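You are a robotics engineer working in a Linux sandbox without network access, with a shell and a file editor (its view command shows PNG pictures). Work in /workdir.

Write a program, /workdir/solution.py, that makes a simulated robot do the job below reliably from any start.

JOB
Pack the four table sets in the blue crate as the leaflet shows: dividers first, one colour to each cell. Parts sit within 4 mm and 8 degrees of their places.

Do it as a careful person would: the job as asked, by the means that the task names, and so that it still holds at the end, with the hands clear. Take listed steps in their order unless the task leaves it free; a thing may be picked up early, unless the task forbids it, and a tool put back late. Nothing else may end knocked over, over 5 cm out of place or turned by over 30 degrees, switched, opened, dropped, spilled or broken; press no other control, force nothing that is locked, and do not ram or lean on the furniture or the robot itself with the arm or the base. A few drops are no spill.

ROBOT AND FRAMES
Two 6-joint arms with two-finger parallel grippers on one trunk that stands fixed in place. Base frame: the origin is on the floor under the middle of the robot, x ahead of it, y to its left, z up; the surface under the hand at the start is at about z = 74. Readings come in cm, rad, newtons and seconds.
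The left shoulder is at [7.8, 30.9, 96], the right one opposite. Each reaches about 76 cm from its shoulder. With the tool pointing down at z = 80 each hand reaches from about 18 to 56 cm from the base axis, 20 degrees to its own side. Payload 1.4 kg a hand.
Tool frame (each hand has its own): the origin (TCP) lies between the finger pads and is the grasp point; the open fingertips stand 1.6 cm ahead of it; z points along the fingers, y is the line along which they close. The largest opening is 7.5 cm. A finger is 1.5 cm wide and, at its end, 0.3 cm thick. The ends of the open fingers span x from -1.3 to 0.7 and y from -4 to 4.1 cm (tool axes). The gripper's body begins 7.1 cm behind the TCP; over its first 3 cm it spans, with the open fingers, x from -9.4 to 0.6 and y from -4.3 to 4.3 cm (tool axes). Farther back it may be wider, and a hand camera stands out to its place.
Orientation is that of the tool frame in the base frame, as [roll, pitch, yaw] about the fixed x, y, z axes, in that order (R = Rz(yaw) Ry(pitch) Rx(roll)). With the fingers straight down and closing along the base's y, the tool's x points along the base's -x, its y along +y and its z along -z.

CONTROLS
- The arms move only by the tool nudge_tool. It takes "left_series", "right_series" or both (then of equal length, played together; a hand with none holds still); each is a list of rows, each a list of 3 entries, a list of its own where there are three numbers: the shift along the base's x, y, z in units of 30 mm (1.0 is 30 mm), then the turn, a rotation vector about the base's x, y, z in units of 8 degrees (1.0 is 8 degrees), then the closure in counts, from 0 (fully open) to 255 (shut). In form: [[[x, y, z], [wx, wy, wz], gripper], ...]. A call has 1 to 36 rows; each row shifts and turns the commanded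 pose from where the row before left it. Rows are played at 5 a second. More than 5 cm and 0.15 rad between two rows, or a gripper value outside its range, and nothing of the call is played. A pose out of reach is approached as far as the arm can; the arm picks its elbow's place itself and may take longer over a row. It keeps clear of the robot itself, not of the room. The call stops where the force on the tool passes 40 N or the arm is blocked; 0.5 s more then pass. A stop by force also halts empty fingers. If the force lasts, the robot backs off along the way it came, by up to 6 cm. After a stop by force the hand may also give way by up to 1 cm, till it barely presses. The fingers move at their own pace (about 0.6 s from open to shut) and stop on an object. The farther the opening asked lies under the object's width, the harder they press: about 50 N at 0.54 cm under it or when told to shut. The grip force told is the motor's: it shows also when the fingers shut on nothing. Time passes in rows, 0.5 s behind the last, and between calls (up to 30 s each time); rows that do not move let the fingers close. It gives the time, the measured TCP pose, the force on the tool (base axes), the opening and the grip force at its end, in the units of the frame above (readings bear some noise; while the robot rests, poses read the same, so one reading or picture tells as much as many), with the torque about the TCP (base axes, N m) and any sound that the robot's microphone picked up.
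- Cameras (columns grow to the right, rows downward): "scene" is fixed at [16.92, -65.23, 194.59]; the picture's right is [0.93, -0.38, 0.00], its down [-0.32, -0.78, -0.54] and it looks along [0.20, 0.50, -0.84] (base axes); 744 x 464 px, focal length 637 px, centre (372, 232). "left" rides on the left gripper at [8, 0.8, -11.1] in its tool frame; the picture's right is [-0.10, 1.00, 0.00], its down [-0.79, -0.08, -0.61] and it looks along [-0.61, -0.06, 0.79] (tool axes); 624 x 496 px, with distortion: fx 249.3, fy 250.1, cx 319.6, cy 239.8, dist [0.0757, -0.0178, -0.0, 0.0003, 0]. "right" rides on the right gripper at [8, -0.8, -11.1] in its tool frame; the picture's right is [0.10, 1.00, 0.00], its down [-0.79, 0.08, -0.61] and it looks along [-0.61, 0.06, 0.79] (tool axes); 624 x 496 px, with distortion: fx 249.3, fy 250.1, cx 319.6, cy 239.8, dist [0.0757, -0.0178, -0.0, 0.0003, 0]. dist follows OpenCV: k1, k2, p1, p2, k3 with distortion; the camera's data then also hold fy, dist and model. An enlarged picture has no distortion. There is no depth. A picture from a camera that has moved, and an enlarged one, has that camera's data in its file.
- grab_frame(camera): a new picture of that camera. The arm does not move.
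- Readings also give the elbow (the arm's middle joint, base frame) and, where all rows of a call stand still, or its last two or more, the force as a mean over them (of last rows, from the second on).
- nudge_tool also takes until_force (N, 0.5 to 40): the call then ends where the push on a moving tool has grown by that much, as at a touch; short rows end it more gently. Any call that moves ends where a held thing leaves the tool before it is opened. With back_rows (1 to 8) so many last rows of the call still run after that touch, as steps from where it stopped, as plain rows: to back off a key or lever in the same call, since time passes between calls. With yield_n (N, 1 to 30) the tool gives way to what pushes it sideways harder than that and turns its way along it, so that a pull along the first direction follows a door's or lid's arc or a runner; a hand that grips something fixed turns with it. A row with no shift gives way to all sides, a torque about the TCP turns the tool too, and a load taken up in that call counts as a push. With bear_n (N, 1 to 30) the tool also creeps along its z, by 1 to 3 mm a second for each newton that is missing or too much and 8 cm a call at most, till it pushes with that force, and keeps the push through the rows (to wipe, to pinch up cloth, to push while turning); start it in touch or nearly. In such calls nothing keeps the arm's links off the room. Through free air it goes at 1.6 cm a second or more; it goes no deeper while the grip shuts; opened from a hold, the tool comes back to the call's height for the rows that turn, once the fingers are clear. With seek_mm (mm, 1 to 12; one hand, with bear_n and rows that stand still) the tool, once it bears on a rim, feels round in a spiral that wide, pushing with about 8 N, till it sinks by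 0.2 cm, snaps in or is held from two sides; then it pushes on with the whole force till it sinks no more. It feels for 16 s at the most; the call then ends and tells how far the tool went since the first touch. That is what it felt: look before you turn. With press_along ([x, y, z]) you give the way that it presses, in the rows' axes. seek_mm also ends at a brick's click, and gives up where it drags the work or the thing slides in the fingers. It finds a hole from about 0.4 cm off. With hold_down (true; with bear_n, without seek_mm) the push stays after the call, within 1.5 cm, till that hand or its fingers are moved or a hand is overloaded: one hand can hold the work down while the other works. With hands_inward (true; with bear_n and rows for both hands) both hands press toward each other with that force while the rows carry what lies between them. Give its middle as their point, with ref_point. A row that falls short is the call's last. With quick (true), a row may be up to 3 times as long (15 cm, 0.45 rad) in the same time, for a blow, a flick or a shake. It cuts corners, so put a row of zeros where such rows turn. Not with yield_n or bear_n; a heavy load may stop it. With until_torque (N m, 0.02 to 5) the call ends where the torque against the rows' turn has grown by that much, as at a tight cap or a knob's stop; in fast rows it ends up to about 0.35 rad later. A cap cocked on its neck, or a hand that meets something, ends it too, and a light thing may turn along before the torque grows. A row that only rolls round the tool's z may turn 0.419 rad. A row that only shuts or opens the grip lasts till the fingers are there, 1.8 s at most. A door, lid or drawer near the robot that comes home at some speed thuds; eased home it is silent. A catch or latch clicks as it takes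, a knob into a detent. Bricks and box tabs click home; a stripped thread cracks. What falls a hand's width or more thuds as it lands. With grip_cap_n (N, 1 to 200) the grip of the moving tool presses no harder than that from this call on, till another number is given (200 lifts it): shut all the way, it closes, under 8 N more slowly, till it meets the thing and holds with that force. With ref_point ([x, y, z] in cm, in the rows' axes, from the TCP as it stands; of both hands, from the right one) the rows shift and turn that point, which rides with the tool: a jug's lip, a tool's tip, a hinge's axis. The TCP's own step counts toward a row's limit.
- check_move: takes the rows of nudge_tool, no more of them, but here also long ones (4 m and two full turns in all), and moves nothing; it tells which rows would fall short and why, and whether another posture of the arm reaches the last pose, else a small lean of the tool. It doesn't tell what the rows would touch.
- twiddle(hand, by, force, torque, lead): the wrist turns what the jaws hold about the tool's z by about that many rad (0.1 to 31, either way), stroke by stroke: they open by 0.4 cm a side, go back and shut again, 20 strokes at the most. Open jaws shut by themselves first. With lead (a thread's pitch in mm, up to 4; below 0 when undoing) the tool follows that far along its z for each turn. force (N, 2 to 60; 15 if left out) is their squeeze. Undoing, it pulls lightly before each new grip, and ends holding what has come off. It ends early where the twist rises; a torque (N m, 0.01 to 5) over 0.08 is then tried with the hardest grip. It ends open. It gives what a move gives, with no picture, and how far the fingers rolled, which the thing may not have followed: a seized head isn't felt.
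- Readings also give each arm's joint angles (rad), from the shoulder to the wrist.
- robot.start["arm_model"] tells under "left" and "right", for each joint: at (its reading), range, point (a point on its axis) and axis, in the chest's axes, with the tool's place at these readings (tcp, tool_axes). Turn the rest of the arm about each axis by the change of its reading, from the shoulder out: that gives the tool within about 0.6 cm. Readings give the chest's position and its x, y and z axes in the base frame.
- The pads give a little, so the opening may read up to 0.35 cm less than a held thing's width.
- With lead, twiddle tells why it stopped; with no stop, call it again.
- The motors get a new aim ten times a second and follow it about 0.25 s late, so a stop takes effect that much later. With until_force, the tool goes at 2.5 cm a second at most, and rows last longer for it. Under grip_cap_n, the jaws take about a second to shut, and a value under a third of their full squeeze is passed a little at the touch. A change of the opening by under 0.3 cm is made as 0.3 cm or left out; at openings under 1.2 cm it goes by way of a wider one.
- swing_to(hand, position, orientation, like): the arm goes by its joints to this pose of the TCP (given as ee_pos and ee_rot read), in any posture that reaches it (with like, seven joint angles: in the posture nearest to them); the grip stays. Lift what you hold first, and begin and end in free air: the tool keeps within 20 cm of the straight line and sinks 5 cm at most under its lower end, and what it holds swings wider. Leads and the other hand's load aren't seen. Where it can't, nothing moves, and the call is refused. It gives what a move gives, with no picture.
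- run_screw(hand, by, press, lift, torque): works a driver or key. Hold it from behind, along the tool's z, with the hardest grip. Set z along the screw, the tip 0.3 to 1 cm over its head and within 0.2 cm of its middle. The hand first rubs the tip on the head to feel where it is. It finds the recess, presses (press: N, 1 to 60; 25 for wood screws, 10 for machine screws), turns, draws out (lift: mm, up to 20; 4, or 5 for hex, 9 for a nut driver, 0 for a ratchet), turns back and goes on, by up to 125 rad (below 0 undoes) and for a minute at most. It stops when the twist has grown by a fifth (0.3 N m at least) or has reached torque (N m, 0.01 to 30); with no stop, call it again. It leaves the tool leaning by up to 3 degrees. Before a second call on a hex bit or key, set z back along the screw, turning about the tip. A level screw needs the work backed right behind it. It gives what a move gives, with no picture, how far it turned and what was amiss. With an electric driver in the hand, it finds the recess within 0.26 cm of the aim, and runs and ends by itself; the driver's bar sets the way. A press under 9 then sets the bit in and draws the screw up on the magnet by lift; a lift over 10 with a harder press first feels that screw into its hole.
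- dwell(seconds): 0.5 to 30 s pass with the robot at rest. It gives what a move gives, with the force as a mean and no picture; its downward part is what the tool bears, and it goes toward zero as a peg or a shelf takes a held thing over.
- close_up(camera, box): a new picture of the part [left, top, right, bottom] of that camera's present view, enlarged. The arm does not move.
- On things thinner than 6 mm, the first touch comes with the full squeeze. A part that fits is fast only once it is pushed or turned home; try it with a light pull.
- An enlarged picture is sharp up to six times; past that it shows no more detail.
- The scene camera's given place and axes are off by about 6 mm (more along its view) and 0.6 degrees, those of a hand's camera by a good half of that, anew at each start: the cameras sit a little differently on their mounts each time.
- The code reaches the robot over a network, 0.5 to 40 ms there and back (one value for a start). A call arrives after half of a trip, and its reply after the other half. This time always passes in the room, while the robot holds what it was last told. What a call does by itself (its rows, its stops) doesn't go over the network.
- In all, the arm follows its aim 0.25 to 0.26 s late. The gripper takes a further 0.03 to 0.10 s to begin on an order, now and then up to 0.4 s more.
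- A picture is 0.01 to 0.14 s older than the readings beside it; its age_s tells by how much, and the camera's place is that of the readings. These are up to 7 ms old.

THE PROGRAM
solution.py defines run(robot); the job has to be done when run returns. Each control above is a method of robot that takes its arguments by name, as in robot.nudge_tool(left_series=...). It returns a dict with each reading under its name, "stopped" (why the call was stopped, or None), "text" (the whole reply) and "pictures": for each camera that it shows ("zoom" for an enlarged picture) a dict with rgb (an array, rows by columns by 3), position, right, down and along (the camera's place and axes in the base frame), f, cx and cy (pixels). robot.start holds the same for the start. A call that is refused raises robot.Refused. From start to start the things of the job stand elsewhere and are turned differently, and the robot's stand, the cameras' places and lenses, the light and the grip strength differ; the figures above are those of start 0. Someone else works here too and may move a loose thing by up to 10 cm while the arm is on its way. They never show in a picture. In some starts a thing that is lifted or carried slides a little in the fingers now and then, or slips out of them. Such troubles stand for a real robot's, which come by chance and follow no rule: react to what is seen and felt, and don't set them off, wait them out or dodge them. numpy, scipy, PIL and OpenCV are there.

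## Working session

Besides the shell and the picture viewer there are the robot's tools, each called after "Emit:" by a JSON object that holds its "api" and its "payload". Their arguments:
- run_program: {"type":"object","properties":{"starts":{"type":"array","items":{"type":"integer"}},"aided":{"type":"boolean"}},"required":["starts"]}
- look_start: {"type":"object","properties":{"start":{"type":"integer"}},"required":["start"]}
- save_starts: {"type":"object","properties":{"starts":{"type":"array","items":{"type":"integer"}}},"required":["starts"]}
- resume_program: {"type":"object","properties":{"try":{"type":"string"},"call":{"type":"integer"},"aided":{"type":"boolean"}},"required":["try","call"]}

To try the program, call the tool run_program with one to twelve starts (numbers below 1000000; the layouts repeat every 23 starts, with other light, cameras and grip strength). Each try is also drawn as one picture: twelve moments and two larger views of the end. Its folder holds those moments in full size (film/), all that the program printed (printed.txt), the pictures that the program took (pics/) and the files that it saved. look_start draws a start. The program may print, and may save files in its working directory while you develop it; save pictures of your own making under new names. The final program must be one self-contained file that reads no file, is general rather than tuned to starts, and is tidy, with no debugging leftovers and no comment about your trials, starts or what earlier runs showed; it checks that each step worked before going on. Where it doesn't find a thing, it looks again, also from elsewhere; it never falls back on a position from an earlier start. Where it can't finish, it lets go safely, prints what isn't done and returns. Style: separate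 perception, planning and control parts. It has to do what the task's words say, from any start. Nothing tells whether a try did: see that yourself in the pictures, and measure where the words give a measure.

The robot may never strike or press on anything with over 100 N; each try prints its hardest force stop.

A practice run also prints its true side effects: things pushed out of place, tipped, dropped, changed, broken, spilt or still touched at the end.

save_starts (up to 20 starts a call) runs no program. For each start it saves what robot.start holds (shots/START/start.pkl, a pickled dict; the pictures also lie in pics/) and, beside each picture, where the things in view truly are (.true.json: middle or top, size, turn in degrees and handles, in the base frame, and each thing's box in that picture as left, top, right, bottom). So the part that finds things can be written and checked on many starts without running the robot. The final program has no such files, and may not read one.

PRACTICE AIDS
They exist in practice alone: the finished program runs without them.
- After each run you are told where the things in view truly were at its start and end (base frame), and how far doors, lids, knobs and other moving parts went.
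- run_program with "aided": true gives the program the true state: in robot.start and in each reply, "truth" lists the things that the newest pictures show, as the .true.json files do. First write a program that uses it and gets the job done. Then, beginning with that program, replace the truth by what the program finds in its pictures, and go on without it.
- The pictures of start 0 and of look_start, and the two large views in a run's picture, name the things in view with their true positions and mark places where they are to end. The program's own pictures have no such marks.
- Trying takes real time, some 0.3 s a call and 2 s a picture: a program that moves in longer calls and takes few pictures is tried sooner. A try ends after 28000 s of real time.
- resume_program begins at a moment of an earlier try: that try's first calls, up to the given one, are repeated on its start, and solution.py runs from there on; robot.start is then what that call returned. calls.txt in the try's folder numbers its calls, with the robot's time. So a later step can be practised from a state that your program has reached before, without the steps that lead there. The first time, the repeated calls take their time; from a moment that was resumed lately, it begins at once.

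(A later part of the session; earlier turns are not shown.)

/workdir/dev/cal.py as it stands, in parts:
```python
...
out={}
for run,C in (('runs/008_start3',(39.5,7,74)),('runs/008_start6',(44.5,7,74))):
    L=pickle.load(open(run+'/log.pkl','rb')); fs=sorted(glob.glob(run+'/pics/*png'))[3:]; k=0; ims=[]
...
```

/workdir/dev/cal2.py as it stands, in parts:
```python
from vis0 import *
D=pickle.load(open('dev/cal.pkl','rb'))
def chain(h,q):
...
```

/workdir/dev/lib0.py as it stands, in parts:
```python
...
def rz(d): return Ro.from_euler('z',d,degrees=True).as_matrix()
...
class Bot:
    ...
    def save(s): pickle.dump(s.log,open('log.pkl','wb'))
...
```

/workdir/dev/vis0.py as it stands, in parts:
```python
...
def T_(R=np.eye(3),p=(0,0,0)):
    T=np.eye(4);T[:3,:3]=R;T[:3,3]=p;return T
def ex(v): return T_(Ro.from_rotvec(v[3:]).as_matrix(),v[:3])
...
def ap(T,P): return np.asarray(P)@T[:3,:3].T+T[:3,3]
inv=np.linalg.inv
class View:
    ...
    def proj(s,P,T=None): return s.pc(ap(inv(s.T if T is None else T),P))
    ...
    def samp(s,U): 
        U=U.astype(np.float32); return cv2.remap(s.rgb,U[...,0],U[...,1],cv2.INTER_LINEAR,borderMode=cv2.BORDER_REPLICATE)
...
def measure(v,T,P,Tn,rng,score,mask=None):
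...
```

View /workdir/dev/a.png

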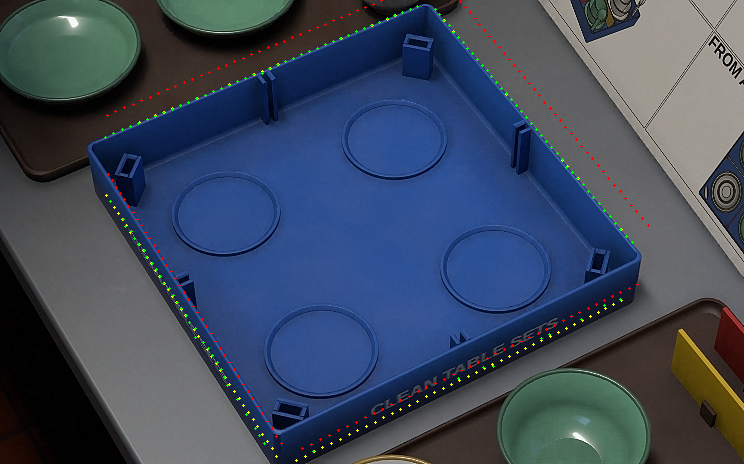

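```bash
cd /workdir; cat > dev/geo3.py <<'E'
from vis0 import *
D=pickle.load(open('dev/cal.pkl','rb'))
def tube(cam,r=.12,n=40):
    P=[];Tn=[]
    t=np.linspace(-12.2,12.2,n)
    for a in range(4):
        R=rz(90*a); o=R[:,0]
        if cam@o>12.5: continue
        c=np.c_[np.full(n,13.1-r),t,np.full(n,4.6-r)]@R.T; w=np.cross(c-cam,R[:,1]); w/=np.linalg.norm(w,axis=1)[:,None]; w*=np.sign(w@o)[:,None]
        P.append(c+r*w); Tn.append(np.tile(R[:,1],(n,1)))
    return np.vstack(P),np.vstack(Tn)
V=[]
for (run,h),L in D.items():
    C=np.array((39.5,7,74) if run[-1]=='3' else (44.5,7,74))
    for e in L:
        T0=inv(T_(p=C))@e['true']@inv(e['tool'])@e['v'].T
        if abs(T0[:2,3]).max()>12: continue
        v=View(e['v'].name); x=np.zeros(6)
        for it in range(2):
            T=T0@ex(x); P,m,nn=measure(v,T,*tube(T[:3,3]),3,blue)
            f=lambda x:np.r_[((v.proj(P,T0@ex(x))-m)*nn).sum(1)/.2,x/np.r_[2,2,2,.15,.15,.15]]
            s=least_squares(f,x,loss='cauchy'); x=s.x
        cnt=[((P@rz(90*a)[:,0]>12.9)&(abs(s.fun[:-6])<2)).sum() for a in range(4)]
        if min(cnt)>14: V.append((v,T0@ex(x)))
print(len(V))
pickle.dump([(v.name,T) for v,T in V],open('dev/V.pkl','wb'))
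def sweep(c,half,z,px,rot=0):
    n=int(2*half*px); a=(np.arange(n)+.5)/px-half
    X,Y=np.meshgrid(a,-a); S=[]
    for v,T in V:
        for k in range(4):
            P=np.stack([X+c[0],Y+c[1],X*0+z],-1)@rz(rot+90*k).T; U=v.proj(P,T); u=U[n//2,n//2]
            if 20<u[0]<600 and 20<u[1]<190: S.append(v.samp(U))
    return np.mean(S,0)
def grid(im,c,half,px,g0):
    im=np.clip(im[:,:,::-1]*1.3,0,255).astype(np.uint8).copy()
    for g in np.arange(np.ceil((c[0]-half)/g0)*g0,c[0]+half,g0):
        u=int((g-c[0]+half)*px); cv2.putText(im,'%g'%g,(u-10,12),0,.35,(0,255,255))
        for h in np.arange(np.ceil((c[1]-half)/g0)*g0,c[1]+half,g0):
            w=int((c[1]+half-h)*px); cv2.circle(im,(u,w),1,(0,255,255),-1); cv2.putText(im,'%g'%h,(2,w+3),0,.35,(0,255,255))
    return im
o=[]
for c,half,rot,zs,px in (((12.1,0),.6,0,np.arange(3.8,5,.1),200),((16,0),1.1,45,np.arange(2.6,4.2,.1),200),((6.4,6.4),4.2,0,np.arange(.3,1.1,.1),60)):
    sc=[]
    for z in zs:
        im=sweep(c,half,z,20,rot).sum(2); sc.append((np.array(np.gradient(im))**2).mean())
    z=zs[np.argmax(sc)]; print(c,z,np.round(sc))
    o.append(grid(sweep(c,300/px,z,px,rot),c,300/px,px,.5 if px>100 else 1))
cv2.imwrite('dev/a.png',np.hstack(o))
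E
python3 dev/geo3.py
```

```text
1
(12.1, 0) 5.000000000000001 [195. 207. 213. 216. 221. 228. 228. 234. 245. 254. 263. 269. 271.]
(16, 0) 3.600000000000001 [ 73.  75.  79.  87.  98. 112. 129. 146. 161. 172. 174. 166. 150. 131. 111.  93.]
(6.4, 6.4) 0.7000000000000002 [6. 7. 7. 7. 7. 7. 7. 7.]
```

View /workdir/dev/a.png

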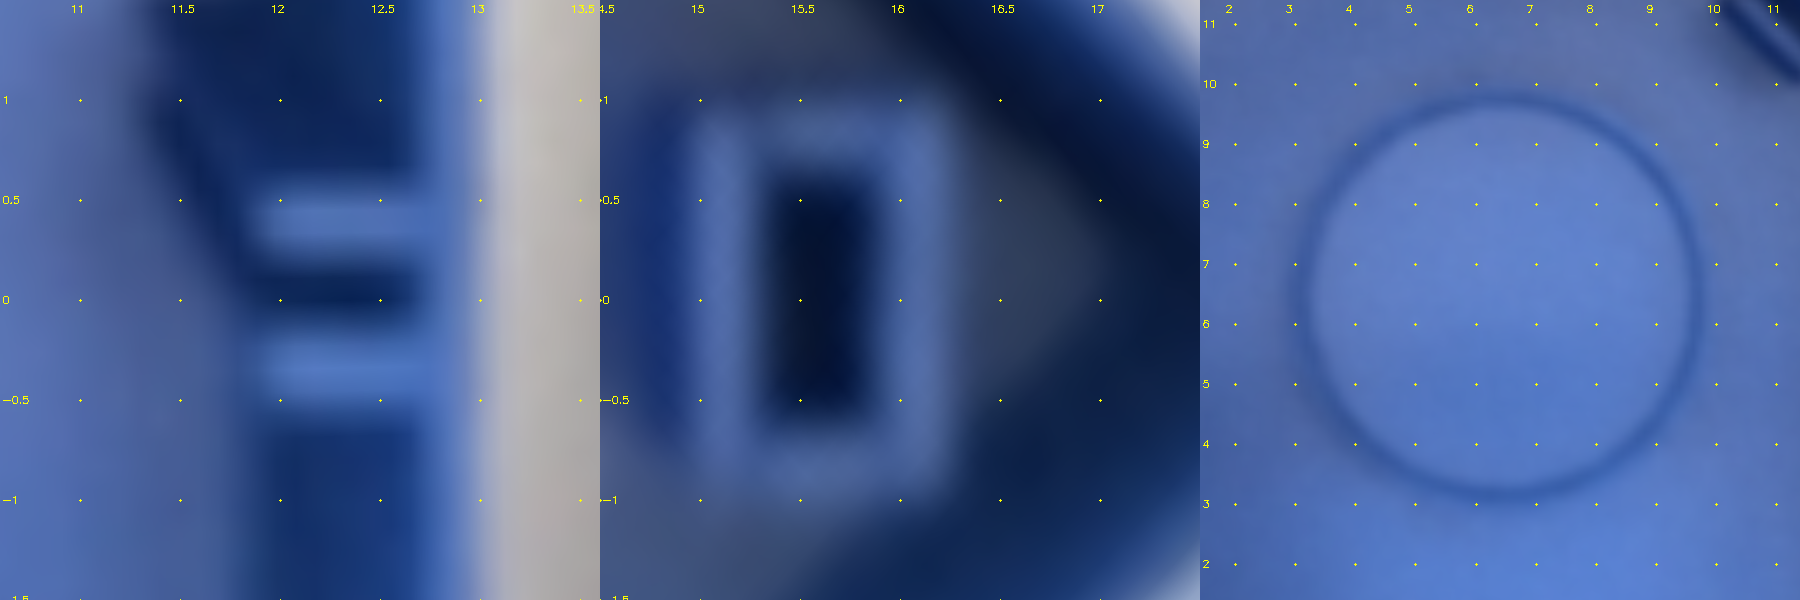

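```bash
cd /workdir; cat > dev/geo.py <<'E'
from vis0 import *
C=np.array([49.5,27,74])
vs=[View(f'runs/004_start11/pics/{n}.png') for n in ('006_zoom','007_zoom','008_zoom')]
def tube(cam,r=.12,n=60):
    P=[];Tn=[];near=[]
    t=np.linspace(-12.2,12.2,n)
    for a in range(4):
        R=rz(90*a); o=R[:,0]
        c=np.c_[np.full(n,13.1-r),t,np.full(n,4.6-r)]@R.T; w=np.cross(c-cam,R[:,1]); w/=np.linalg.norm(w,axis=1)[:,None]; w*=np.sign(w@o)[:,None]
        if cam@o>13: w=np.tile((o*.87+[0,0,.5]),(n,1))
        P.append(c+r*w); Tn.append(np.tile(R[:,1],(n,1))); near+=[cam@o>13]*n
    return np.vstack(P),np.vstack(Tn),np.array(near)
def drop(c):
    y=c.sum(2); return (y-y.min(1,keepdims=True))/(np.ptp(y,axis=1,keepdims=True)+1)*1.3
T0=inv(T_(p=C))@vs[0].T; x=np.r_[-0.264,0.406,-1,0.014,0.006,0.003]
for rng,sc in ((14,8),(12,3),(8,1),(4,.5)):
    T=T0@ex(x[:6]); P,Tn,nr=tube(T[:3,3]); M=[(v,)+measure(v,T,P[k],Tn[k],rng,fn) for v in vs for k,fn in ((nr,drop),(~nr,blue))]
    f=lambda x:np.concatenate([((v.proj(P,T0@ex(x[:6]))-m)*nn).sum(1)/sc for v,P,m,nn in M]+[x/np.r_[.6,.6,1.2,.01,.01,.01]])
    s=least_squares(f,x,loss='cauchy'); x=s.x
print(x,np.median(abs(s.fun))*sc)
T=T0@ex(x[:6]); np.save('dev/T11.npy',T_(p=C)@T)
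def ortho(v,T,c,half,z,px=60,rot=0,grid=.5,F=None):
    n=int(2*half*px); a=(np.arange(n)+.5)/px-half
    X,Y=np.meshgrid(a,-a); P=np.stack([X+c[0],Y+c[1],X*0+z],-1)@rz(rot).T
    if F is not None: P=ap(F,P)
    im=np.clip(v.samp(v.proj(P,T))[:,:,::-1]*1.6,0,255).astype(np.uint8).copy()
    for g in np.arange(np.ceil((c[0]-half)/grid)*grid,c[0]+half,grid):
        u=int((g-c[0]+half)*px); cv2.putText(im,'%g'%g,(u-10,12),0,.35,(0,255,255))
        for h in np.arange(np.ceil((c[1]-half)/grid)*grid,c[1]+half,grid):
            w=int((c[1]+half-h)*px); cv2.circle(im,(u,w),1,(0,255,255),-1); cv2.putText(im,'%g'%h,(2,w+3),0,.35,(0,255,255))
    return im
if __name__=='__main__':
    a=ortho(vs[1],T,(0,12.3),1.25,4.6,200); b=ortho(vs[2],T,(15.6,0),1.25,3.5,200,-45);b2=ortho(vs[1],T,(15.6,0),1.25,3.5,200,135); c=ortho(vs[2],T,(6.4,-6.4),4.17,.7,60,grid=1)
    c2=ortho(vs[1],T,(-6.4,6.4),4.17,.7,60,grid=1)
    v=View('runs/004_start11/pics/009_zoom.png'); F=T_(np.array([[0,0,1],[1,0,0],[0,1,0]]),[61.2-49.5,-4.4-27,0])
    d=ortho(v,T,(3.5,2),5,-.15,50,grid=1,F=F)
    cv2.imwrite('dev/a.png',np.vstack([np.hstack([a,b,b2]),np.hstack([c,c2,d])]))
E
python3 dev/geo.py
```

```text
[ 0.214  0.286 -0.253  0.014  0.003  0.003] 0.11988726406535191
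```

View /workdir/dev/a.png

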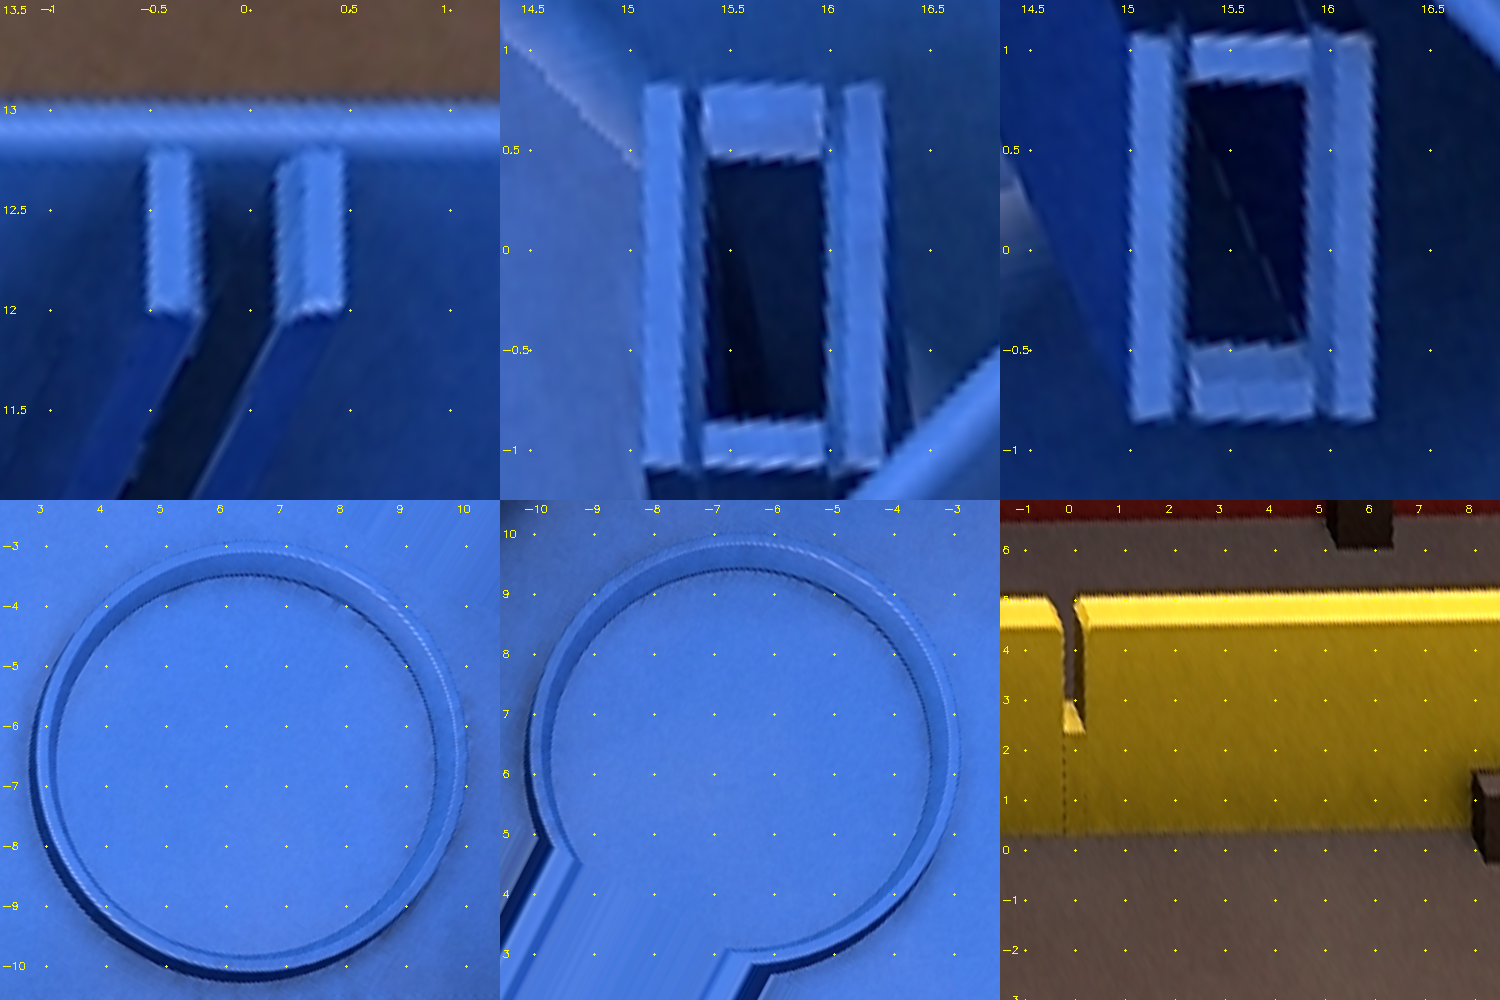

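```bash
cd /workdir; cat > dev/geo4.py <<'E'
from geo import *
L=pickle.load(open('runs/007_start11/log.pkl','rb')); TS=np.load('dev/T11.npy')
def tool(i,h='left'): r=L[i-1][2]; return T_(Ro.from_euler('xyz',r[h+'_ee_rot']).as_matrix(),r[h+'_ee_pos'])
V=lambda n:View(f'runs/007_start11/pics/{n:03d}_zoom.png')
def br(v): v.rgb=v.rgb*1.5; return v
F=tool(1)@T_(np.array([[1,0,0],[0,0,-1],[0,1,0]]))
a=ortho(br(V(3)),TS,(-4,-3.5),6.25,3.9,64,grid=1,F=F)
b=ortho(br(V(2)),TS,(-3,-12),16,0,25,grid=2,F=F)
F=tool(7)@T_(np.array([[0,0,1],[1,0,0],[0,1,0]]))
c=ortho(br(V(9)),TS,(0,-4),6.25,-2,64,grid=1,F=F)
F=tool(4)@T_(np.array([[0,0,1],[1,0,0],[0,1,0]]))
d=ortho(br(V(6)),TS,(0,-12),16,-4.4,25,grid=2,F=F)
cv2.imwrite('dev/a.png',np.vstack([np.hstack([a,b]),np.hstack([c,d])]))
E
python3 dev/geo4.py
```

```text
[ 0.214  0.286 -0.253  0.014  0.003  0.003] 0.11988726406535191
```

View /workdir/dev/a.png

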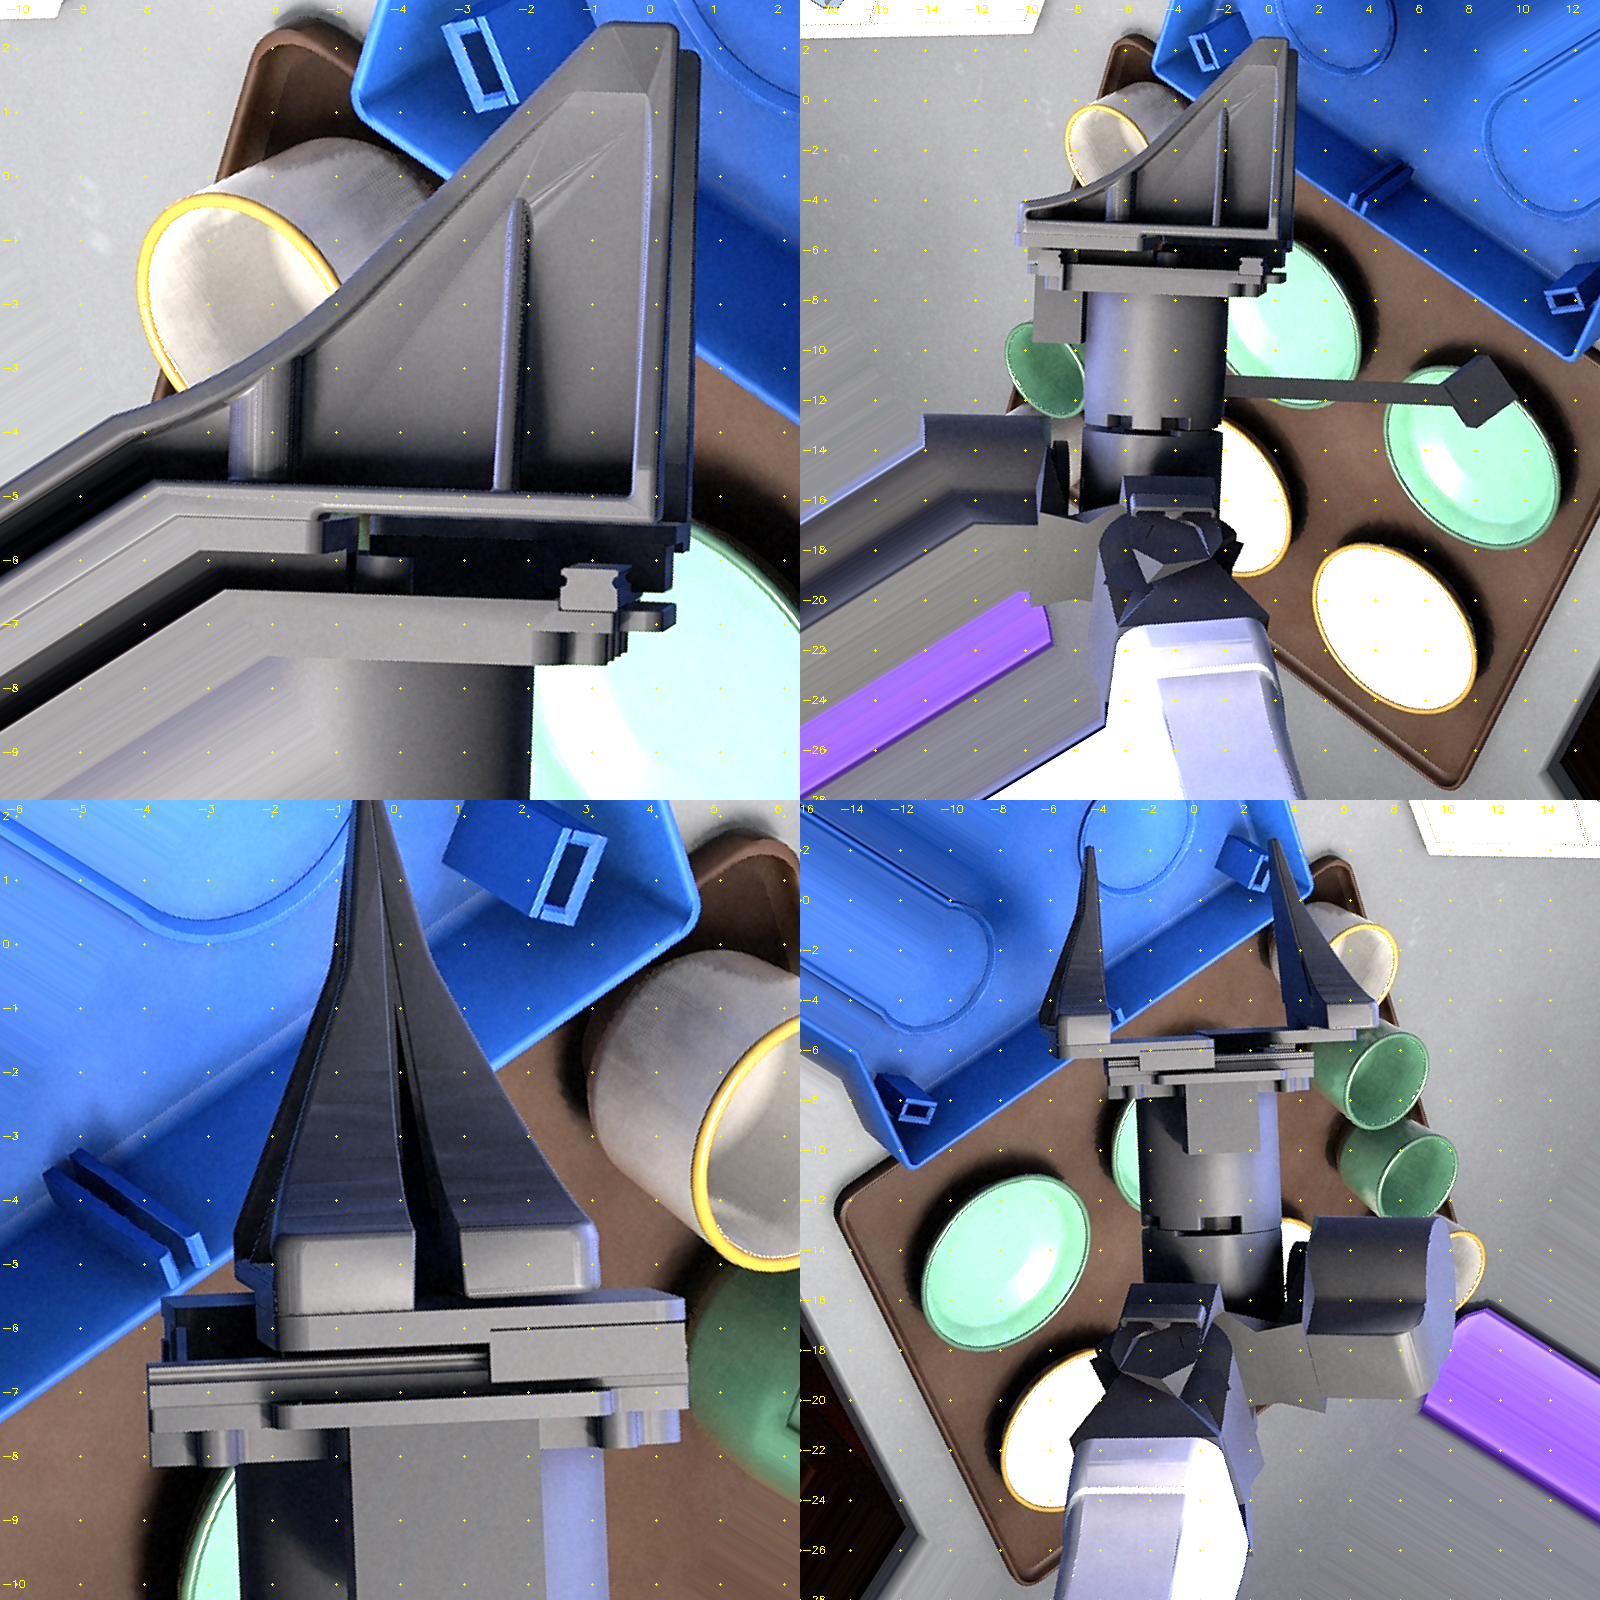

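```bash
cd /workdir; cat > dev/geo5.py <<'E'
from geo import *
def ochre(c):
    R,G,B=c[...,0],c[...,1],c[...,2]; return np.clip(((G-B)/(G+B+20)-.1)/.12,0,1)
def circle(R,z,n=120):
    a=np.linspace(0,2*np.pi,n,endpoint=False); return np.c_[R*np.cos(a),R*np.sin(a),np.full(n,z)],np.c_[-np.sin(a),np.cos(a),0*a]
from scipy.spatial import cKDTree
def fit(v,T,c,R,h,box):
    m=ochre(v.rgb)>.6; yy,xx=np.nonzero(m); k=(xx>box[0])&(xx<box[2])&(yy>box[1])&(yy<box[3]); U=np.c_[xx,yy][k]
    P=circle(R,h,1500)[0]+c
    x=np.zeros(6); d=(v.proj(P,T).mean(0)-U.mean(0))/v.f; x[3],x[4]=-d[1],d[0]
    f=lambda x:np.r_[cKDTree(v.proj(P,T@ex(x))).query(U)[0]/3,x/np.r_[.6,.6,.6,.03,.03,.03]]
    s=least_squares(f,x,loss='soft_l1',diff_step=1e-3); print(s.x); return T@ex(s.x)
def side(v,T,c,half,px,zc):
    d=np.array(c)-T[:3,3]; d[2]=0; d/=np.linalg.norm(d); r=np.cross(d,[0,0,1])
    w=View(v.name); w.rgb=160*(w.rgb/255)**.55
    return ortho(w,T,(0,zc),half,0,px,grid=1,F=T_(np.c_[r,[0,0,1],-d],c)),np.degrees(np.arctan2(T[2,3]-c[2]-zc,np.linalg.norm((np.array(c)-T[:3,3])[:2])))
v=View('runs/007_start11/pics/028_zoom.png')
c=[52.2,64.2,74.4];T=fit(v,v.T,c,5.05,2.25,(240,150,624,320)); a,e=side(v,T,c,6,50,1); print(e)
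c=[62.5,68.5,74.4];T=fit(v,v.T,c,2.75,5.45,(280,420,480,490)); b,e=side(v,T,c,4,75,3); print(e)
v=View('runs/004_start11/pics/010_zoom.png'); TS=np.load('dev/T11.npy')
F=T_(np.array([[0,0,1],[1,0,0],[0,1,0]]),[43.2,-17.0,74.4])
d=ortho(v,TS,(0,6.5),7.5,-.35,40,grid=1,F=F)
v=View('runs/007_start11/pics/034_zoom.png'); im=(255*(v.rgb/255)**.55)[90:410,200:520,::-1][::-1,::-1].astype(np.uint8)
e=cv2.resize(im,(600,600),interpolation=cv2.INTER_CUBIC)
v=View('runs/004_start11/pics/010_zoom.png'); g,el=side(v,TS,[39.1,-6.5,74.4],10,30,3); print(el)
v=View('runs/007_start11/pics/011_zoom.png'); h=cv2.resize(v.rgb[:250,:250,::-1].astype(np.uint8),(600,600),interpolation=cv2.INTER_CUBIC)
cv2.imwrite('dev/a.png',np.vstack([np.hstack([a,b,d]),np.hstack([e,g,h])]))
E
python3 dev/geo5.py
```

```text
[ 0.214  0.286 -0.253  0.014  0.003  0.003] 0.11988726406535191
[ 0.01  -0.086 -0.012  0.104 -0.054  0.004]
21.8639439545083
[ 0.063 -0.06   0.274  0.106 -0.049 -0.   ]
14.274816818962407
64.46785951899787
```

View /workdir/dev/a.png

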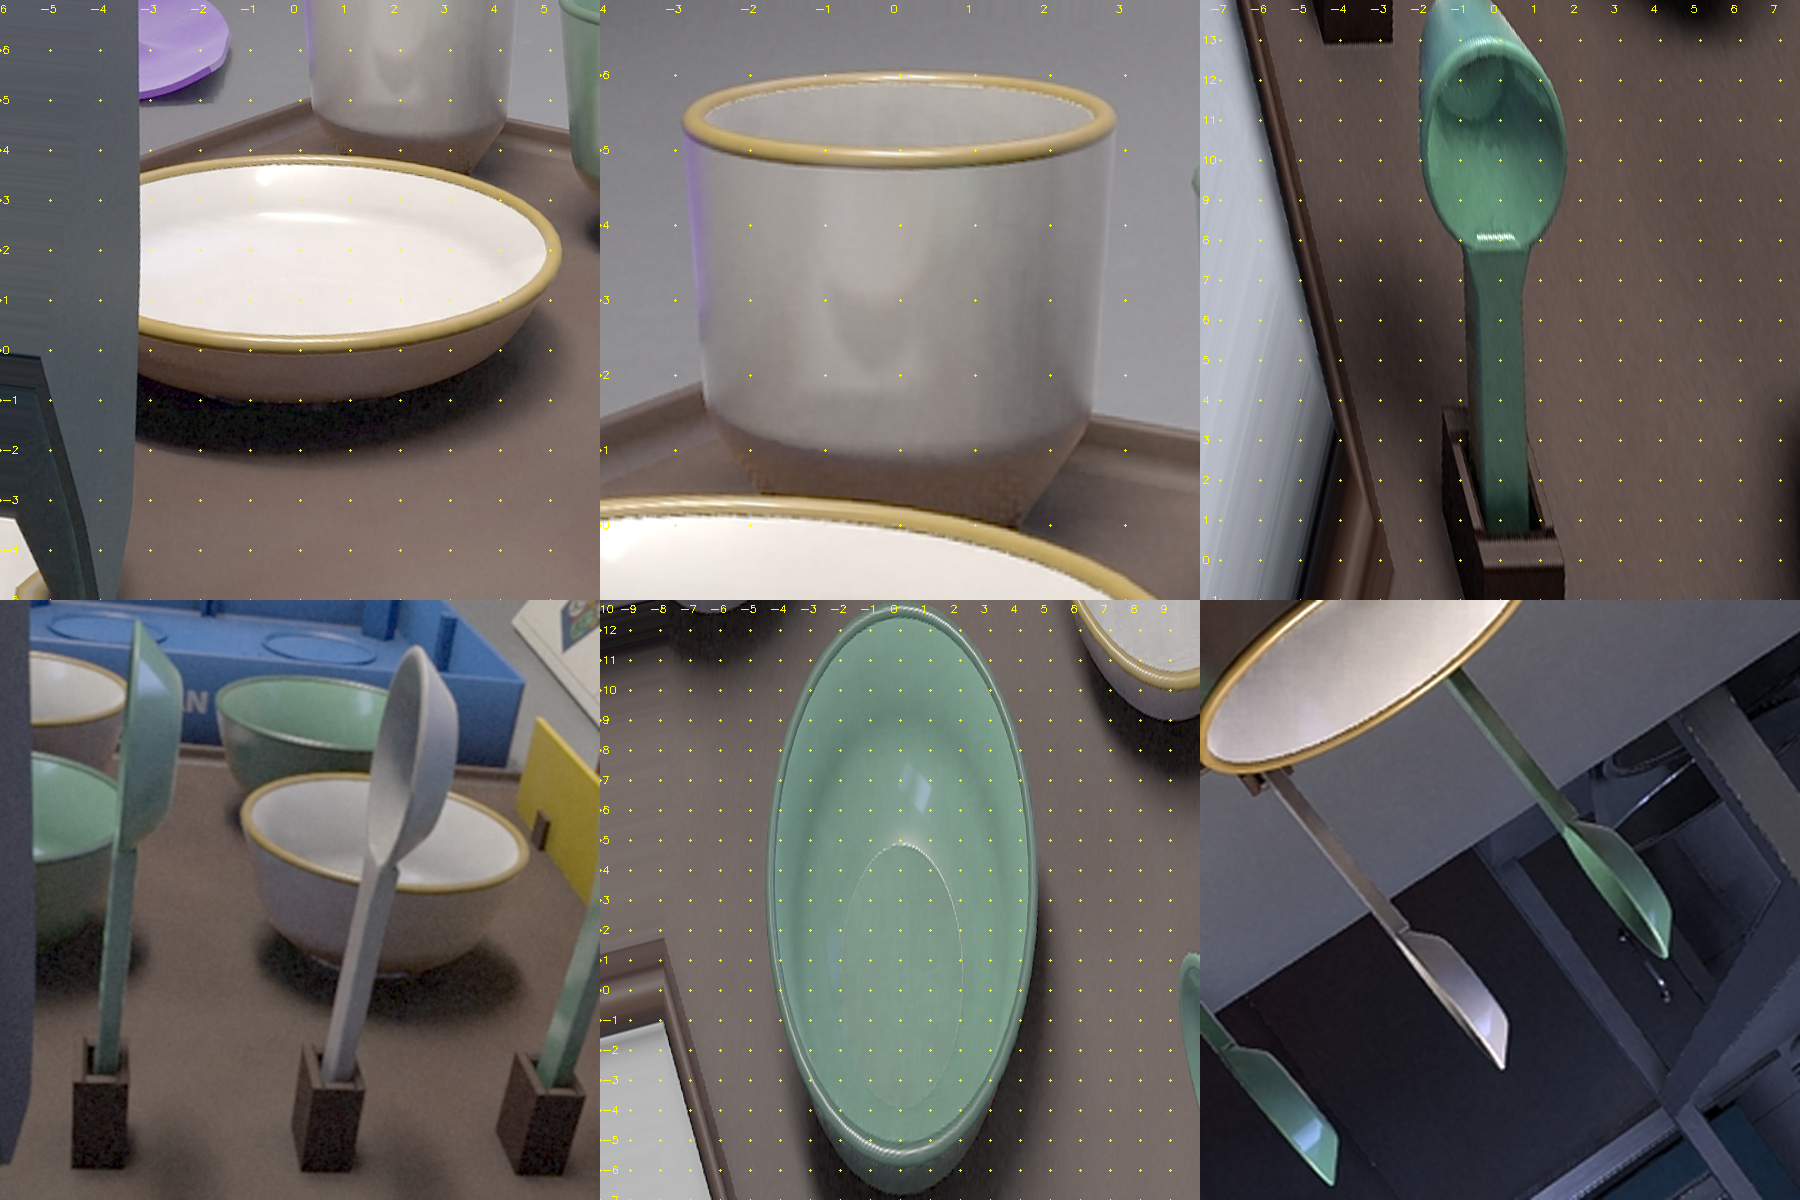

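```bash
cd /workdir; cat > dev/unw.py <<'E'
from vis0 import *
D=pickle.load(open('dev/cal.pkl','rb'))
things=[((29.7,30.7),5.05,2.25),((42.2,30.7),5.05,2.25),((29.5,-14.5),4.35,4.55),((41.7,-14.5),4.35,4.55),((52.5,25.1),2.75,5.45),((52.5,32.9),2.75,5.45)]
rows=[]
for c,R,z in things:
    a=np.linspace(0,2*np.pi,200); P=np.c_[R*np.cos(a)+c[0],R*np.sin(a)+c[1],0*a+74.4+z]
    cand=[]
    for h in ('left','right'):
      for e in D[('runs/008_start3',h)]:
        T=e['true']@inv(e['tool'])@e['v'].T; u=e['v'].proj(P,T)
        if u.min()>10 and u[:,0].max()<612 and u[:,1].max()<270: cand.append((np.linalg.norm(P.mean(0)-T[:3,3]),e['v'].name,u))
    cand.sort(key=lambda x:x[0])
    for d,n,u in cand[0:1]+cand[3:4]:
        v=View(n); t=np.gradient(u,axis=0); t/=np.linalg.norm(t,axis=1)[:,None]; nn=np.c_[-t[:,1],t[:,0]]
        s=np.arange(-11,11,.25); im=v.samp(u[None]+s[:,None,None]*nn[None])
        g=im[...,1]-(im[...,0]+im[...,2])/2; o=im[...,1]-im[...,2]
        G=lambda x:np.repeat(np.clip(x*4+40,0,255)[...,None],3,2)
        r=np.hstack([im[...,::-1],G(g),G(o)]).astype(np.uint8); r=cv2.resize(r,None,fx=2,fy=1); cv2.putText(r,'%d'%d,(0,12),0,.45,(0,0,255)); rows.append(r); rows.append(r[:3]*0+255)
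cv2.imwrite('dev/a.png',np.vstack(rows))
E
python3 dev/unw.py
```

```text
(no output)
```

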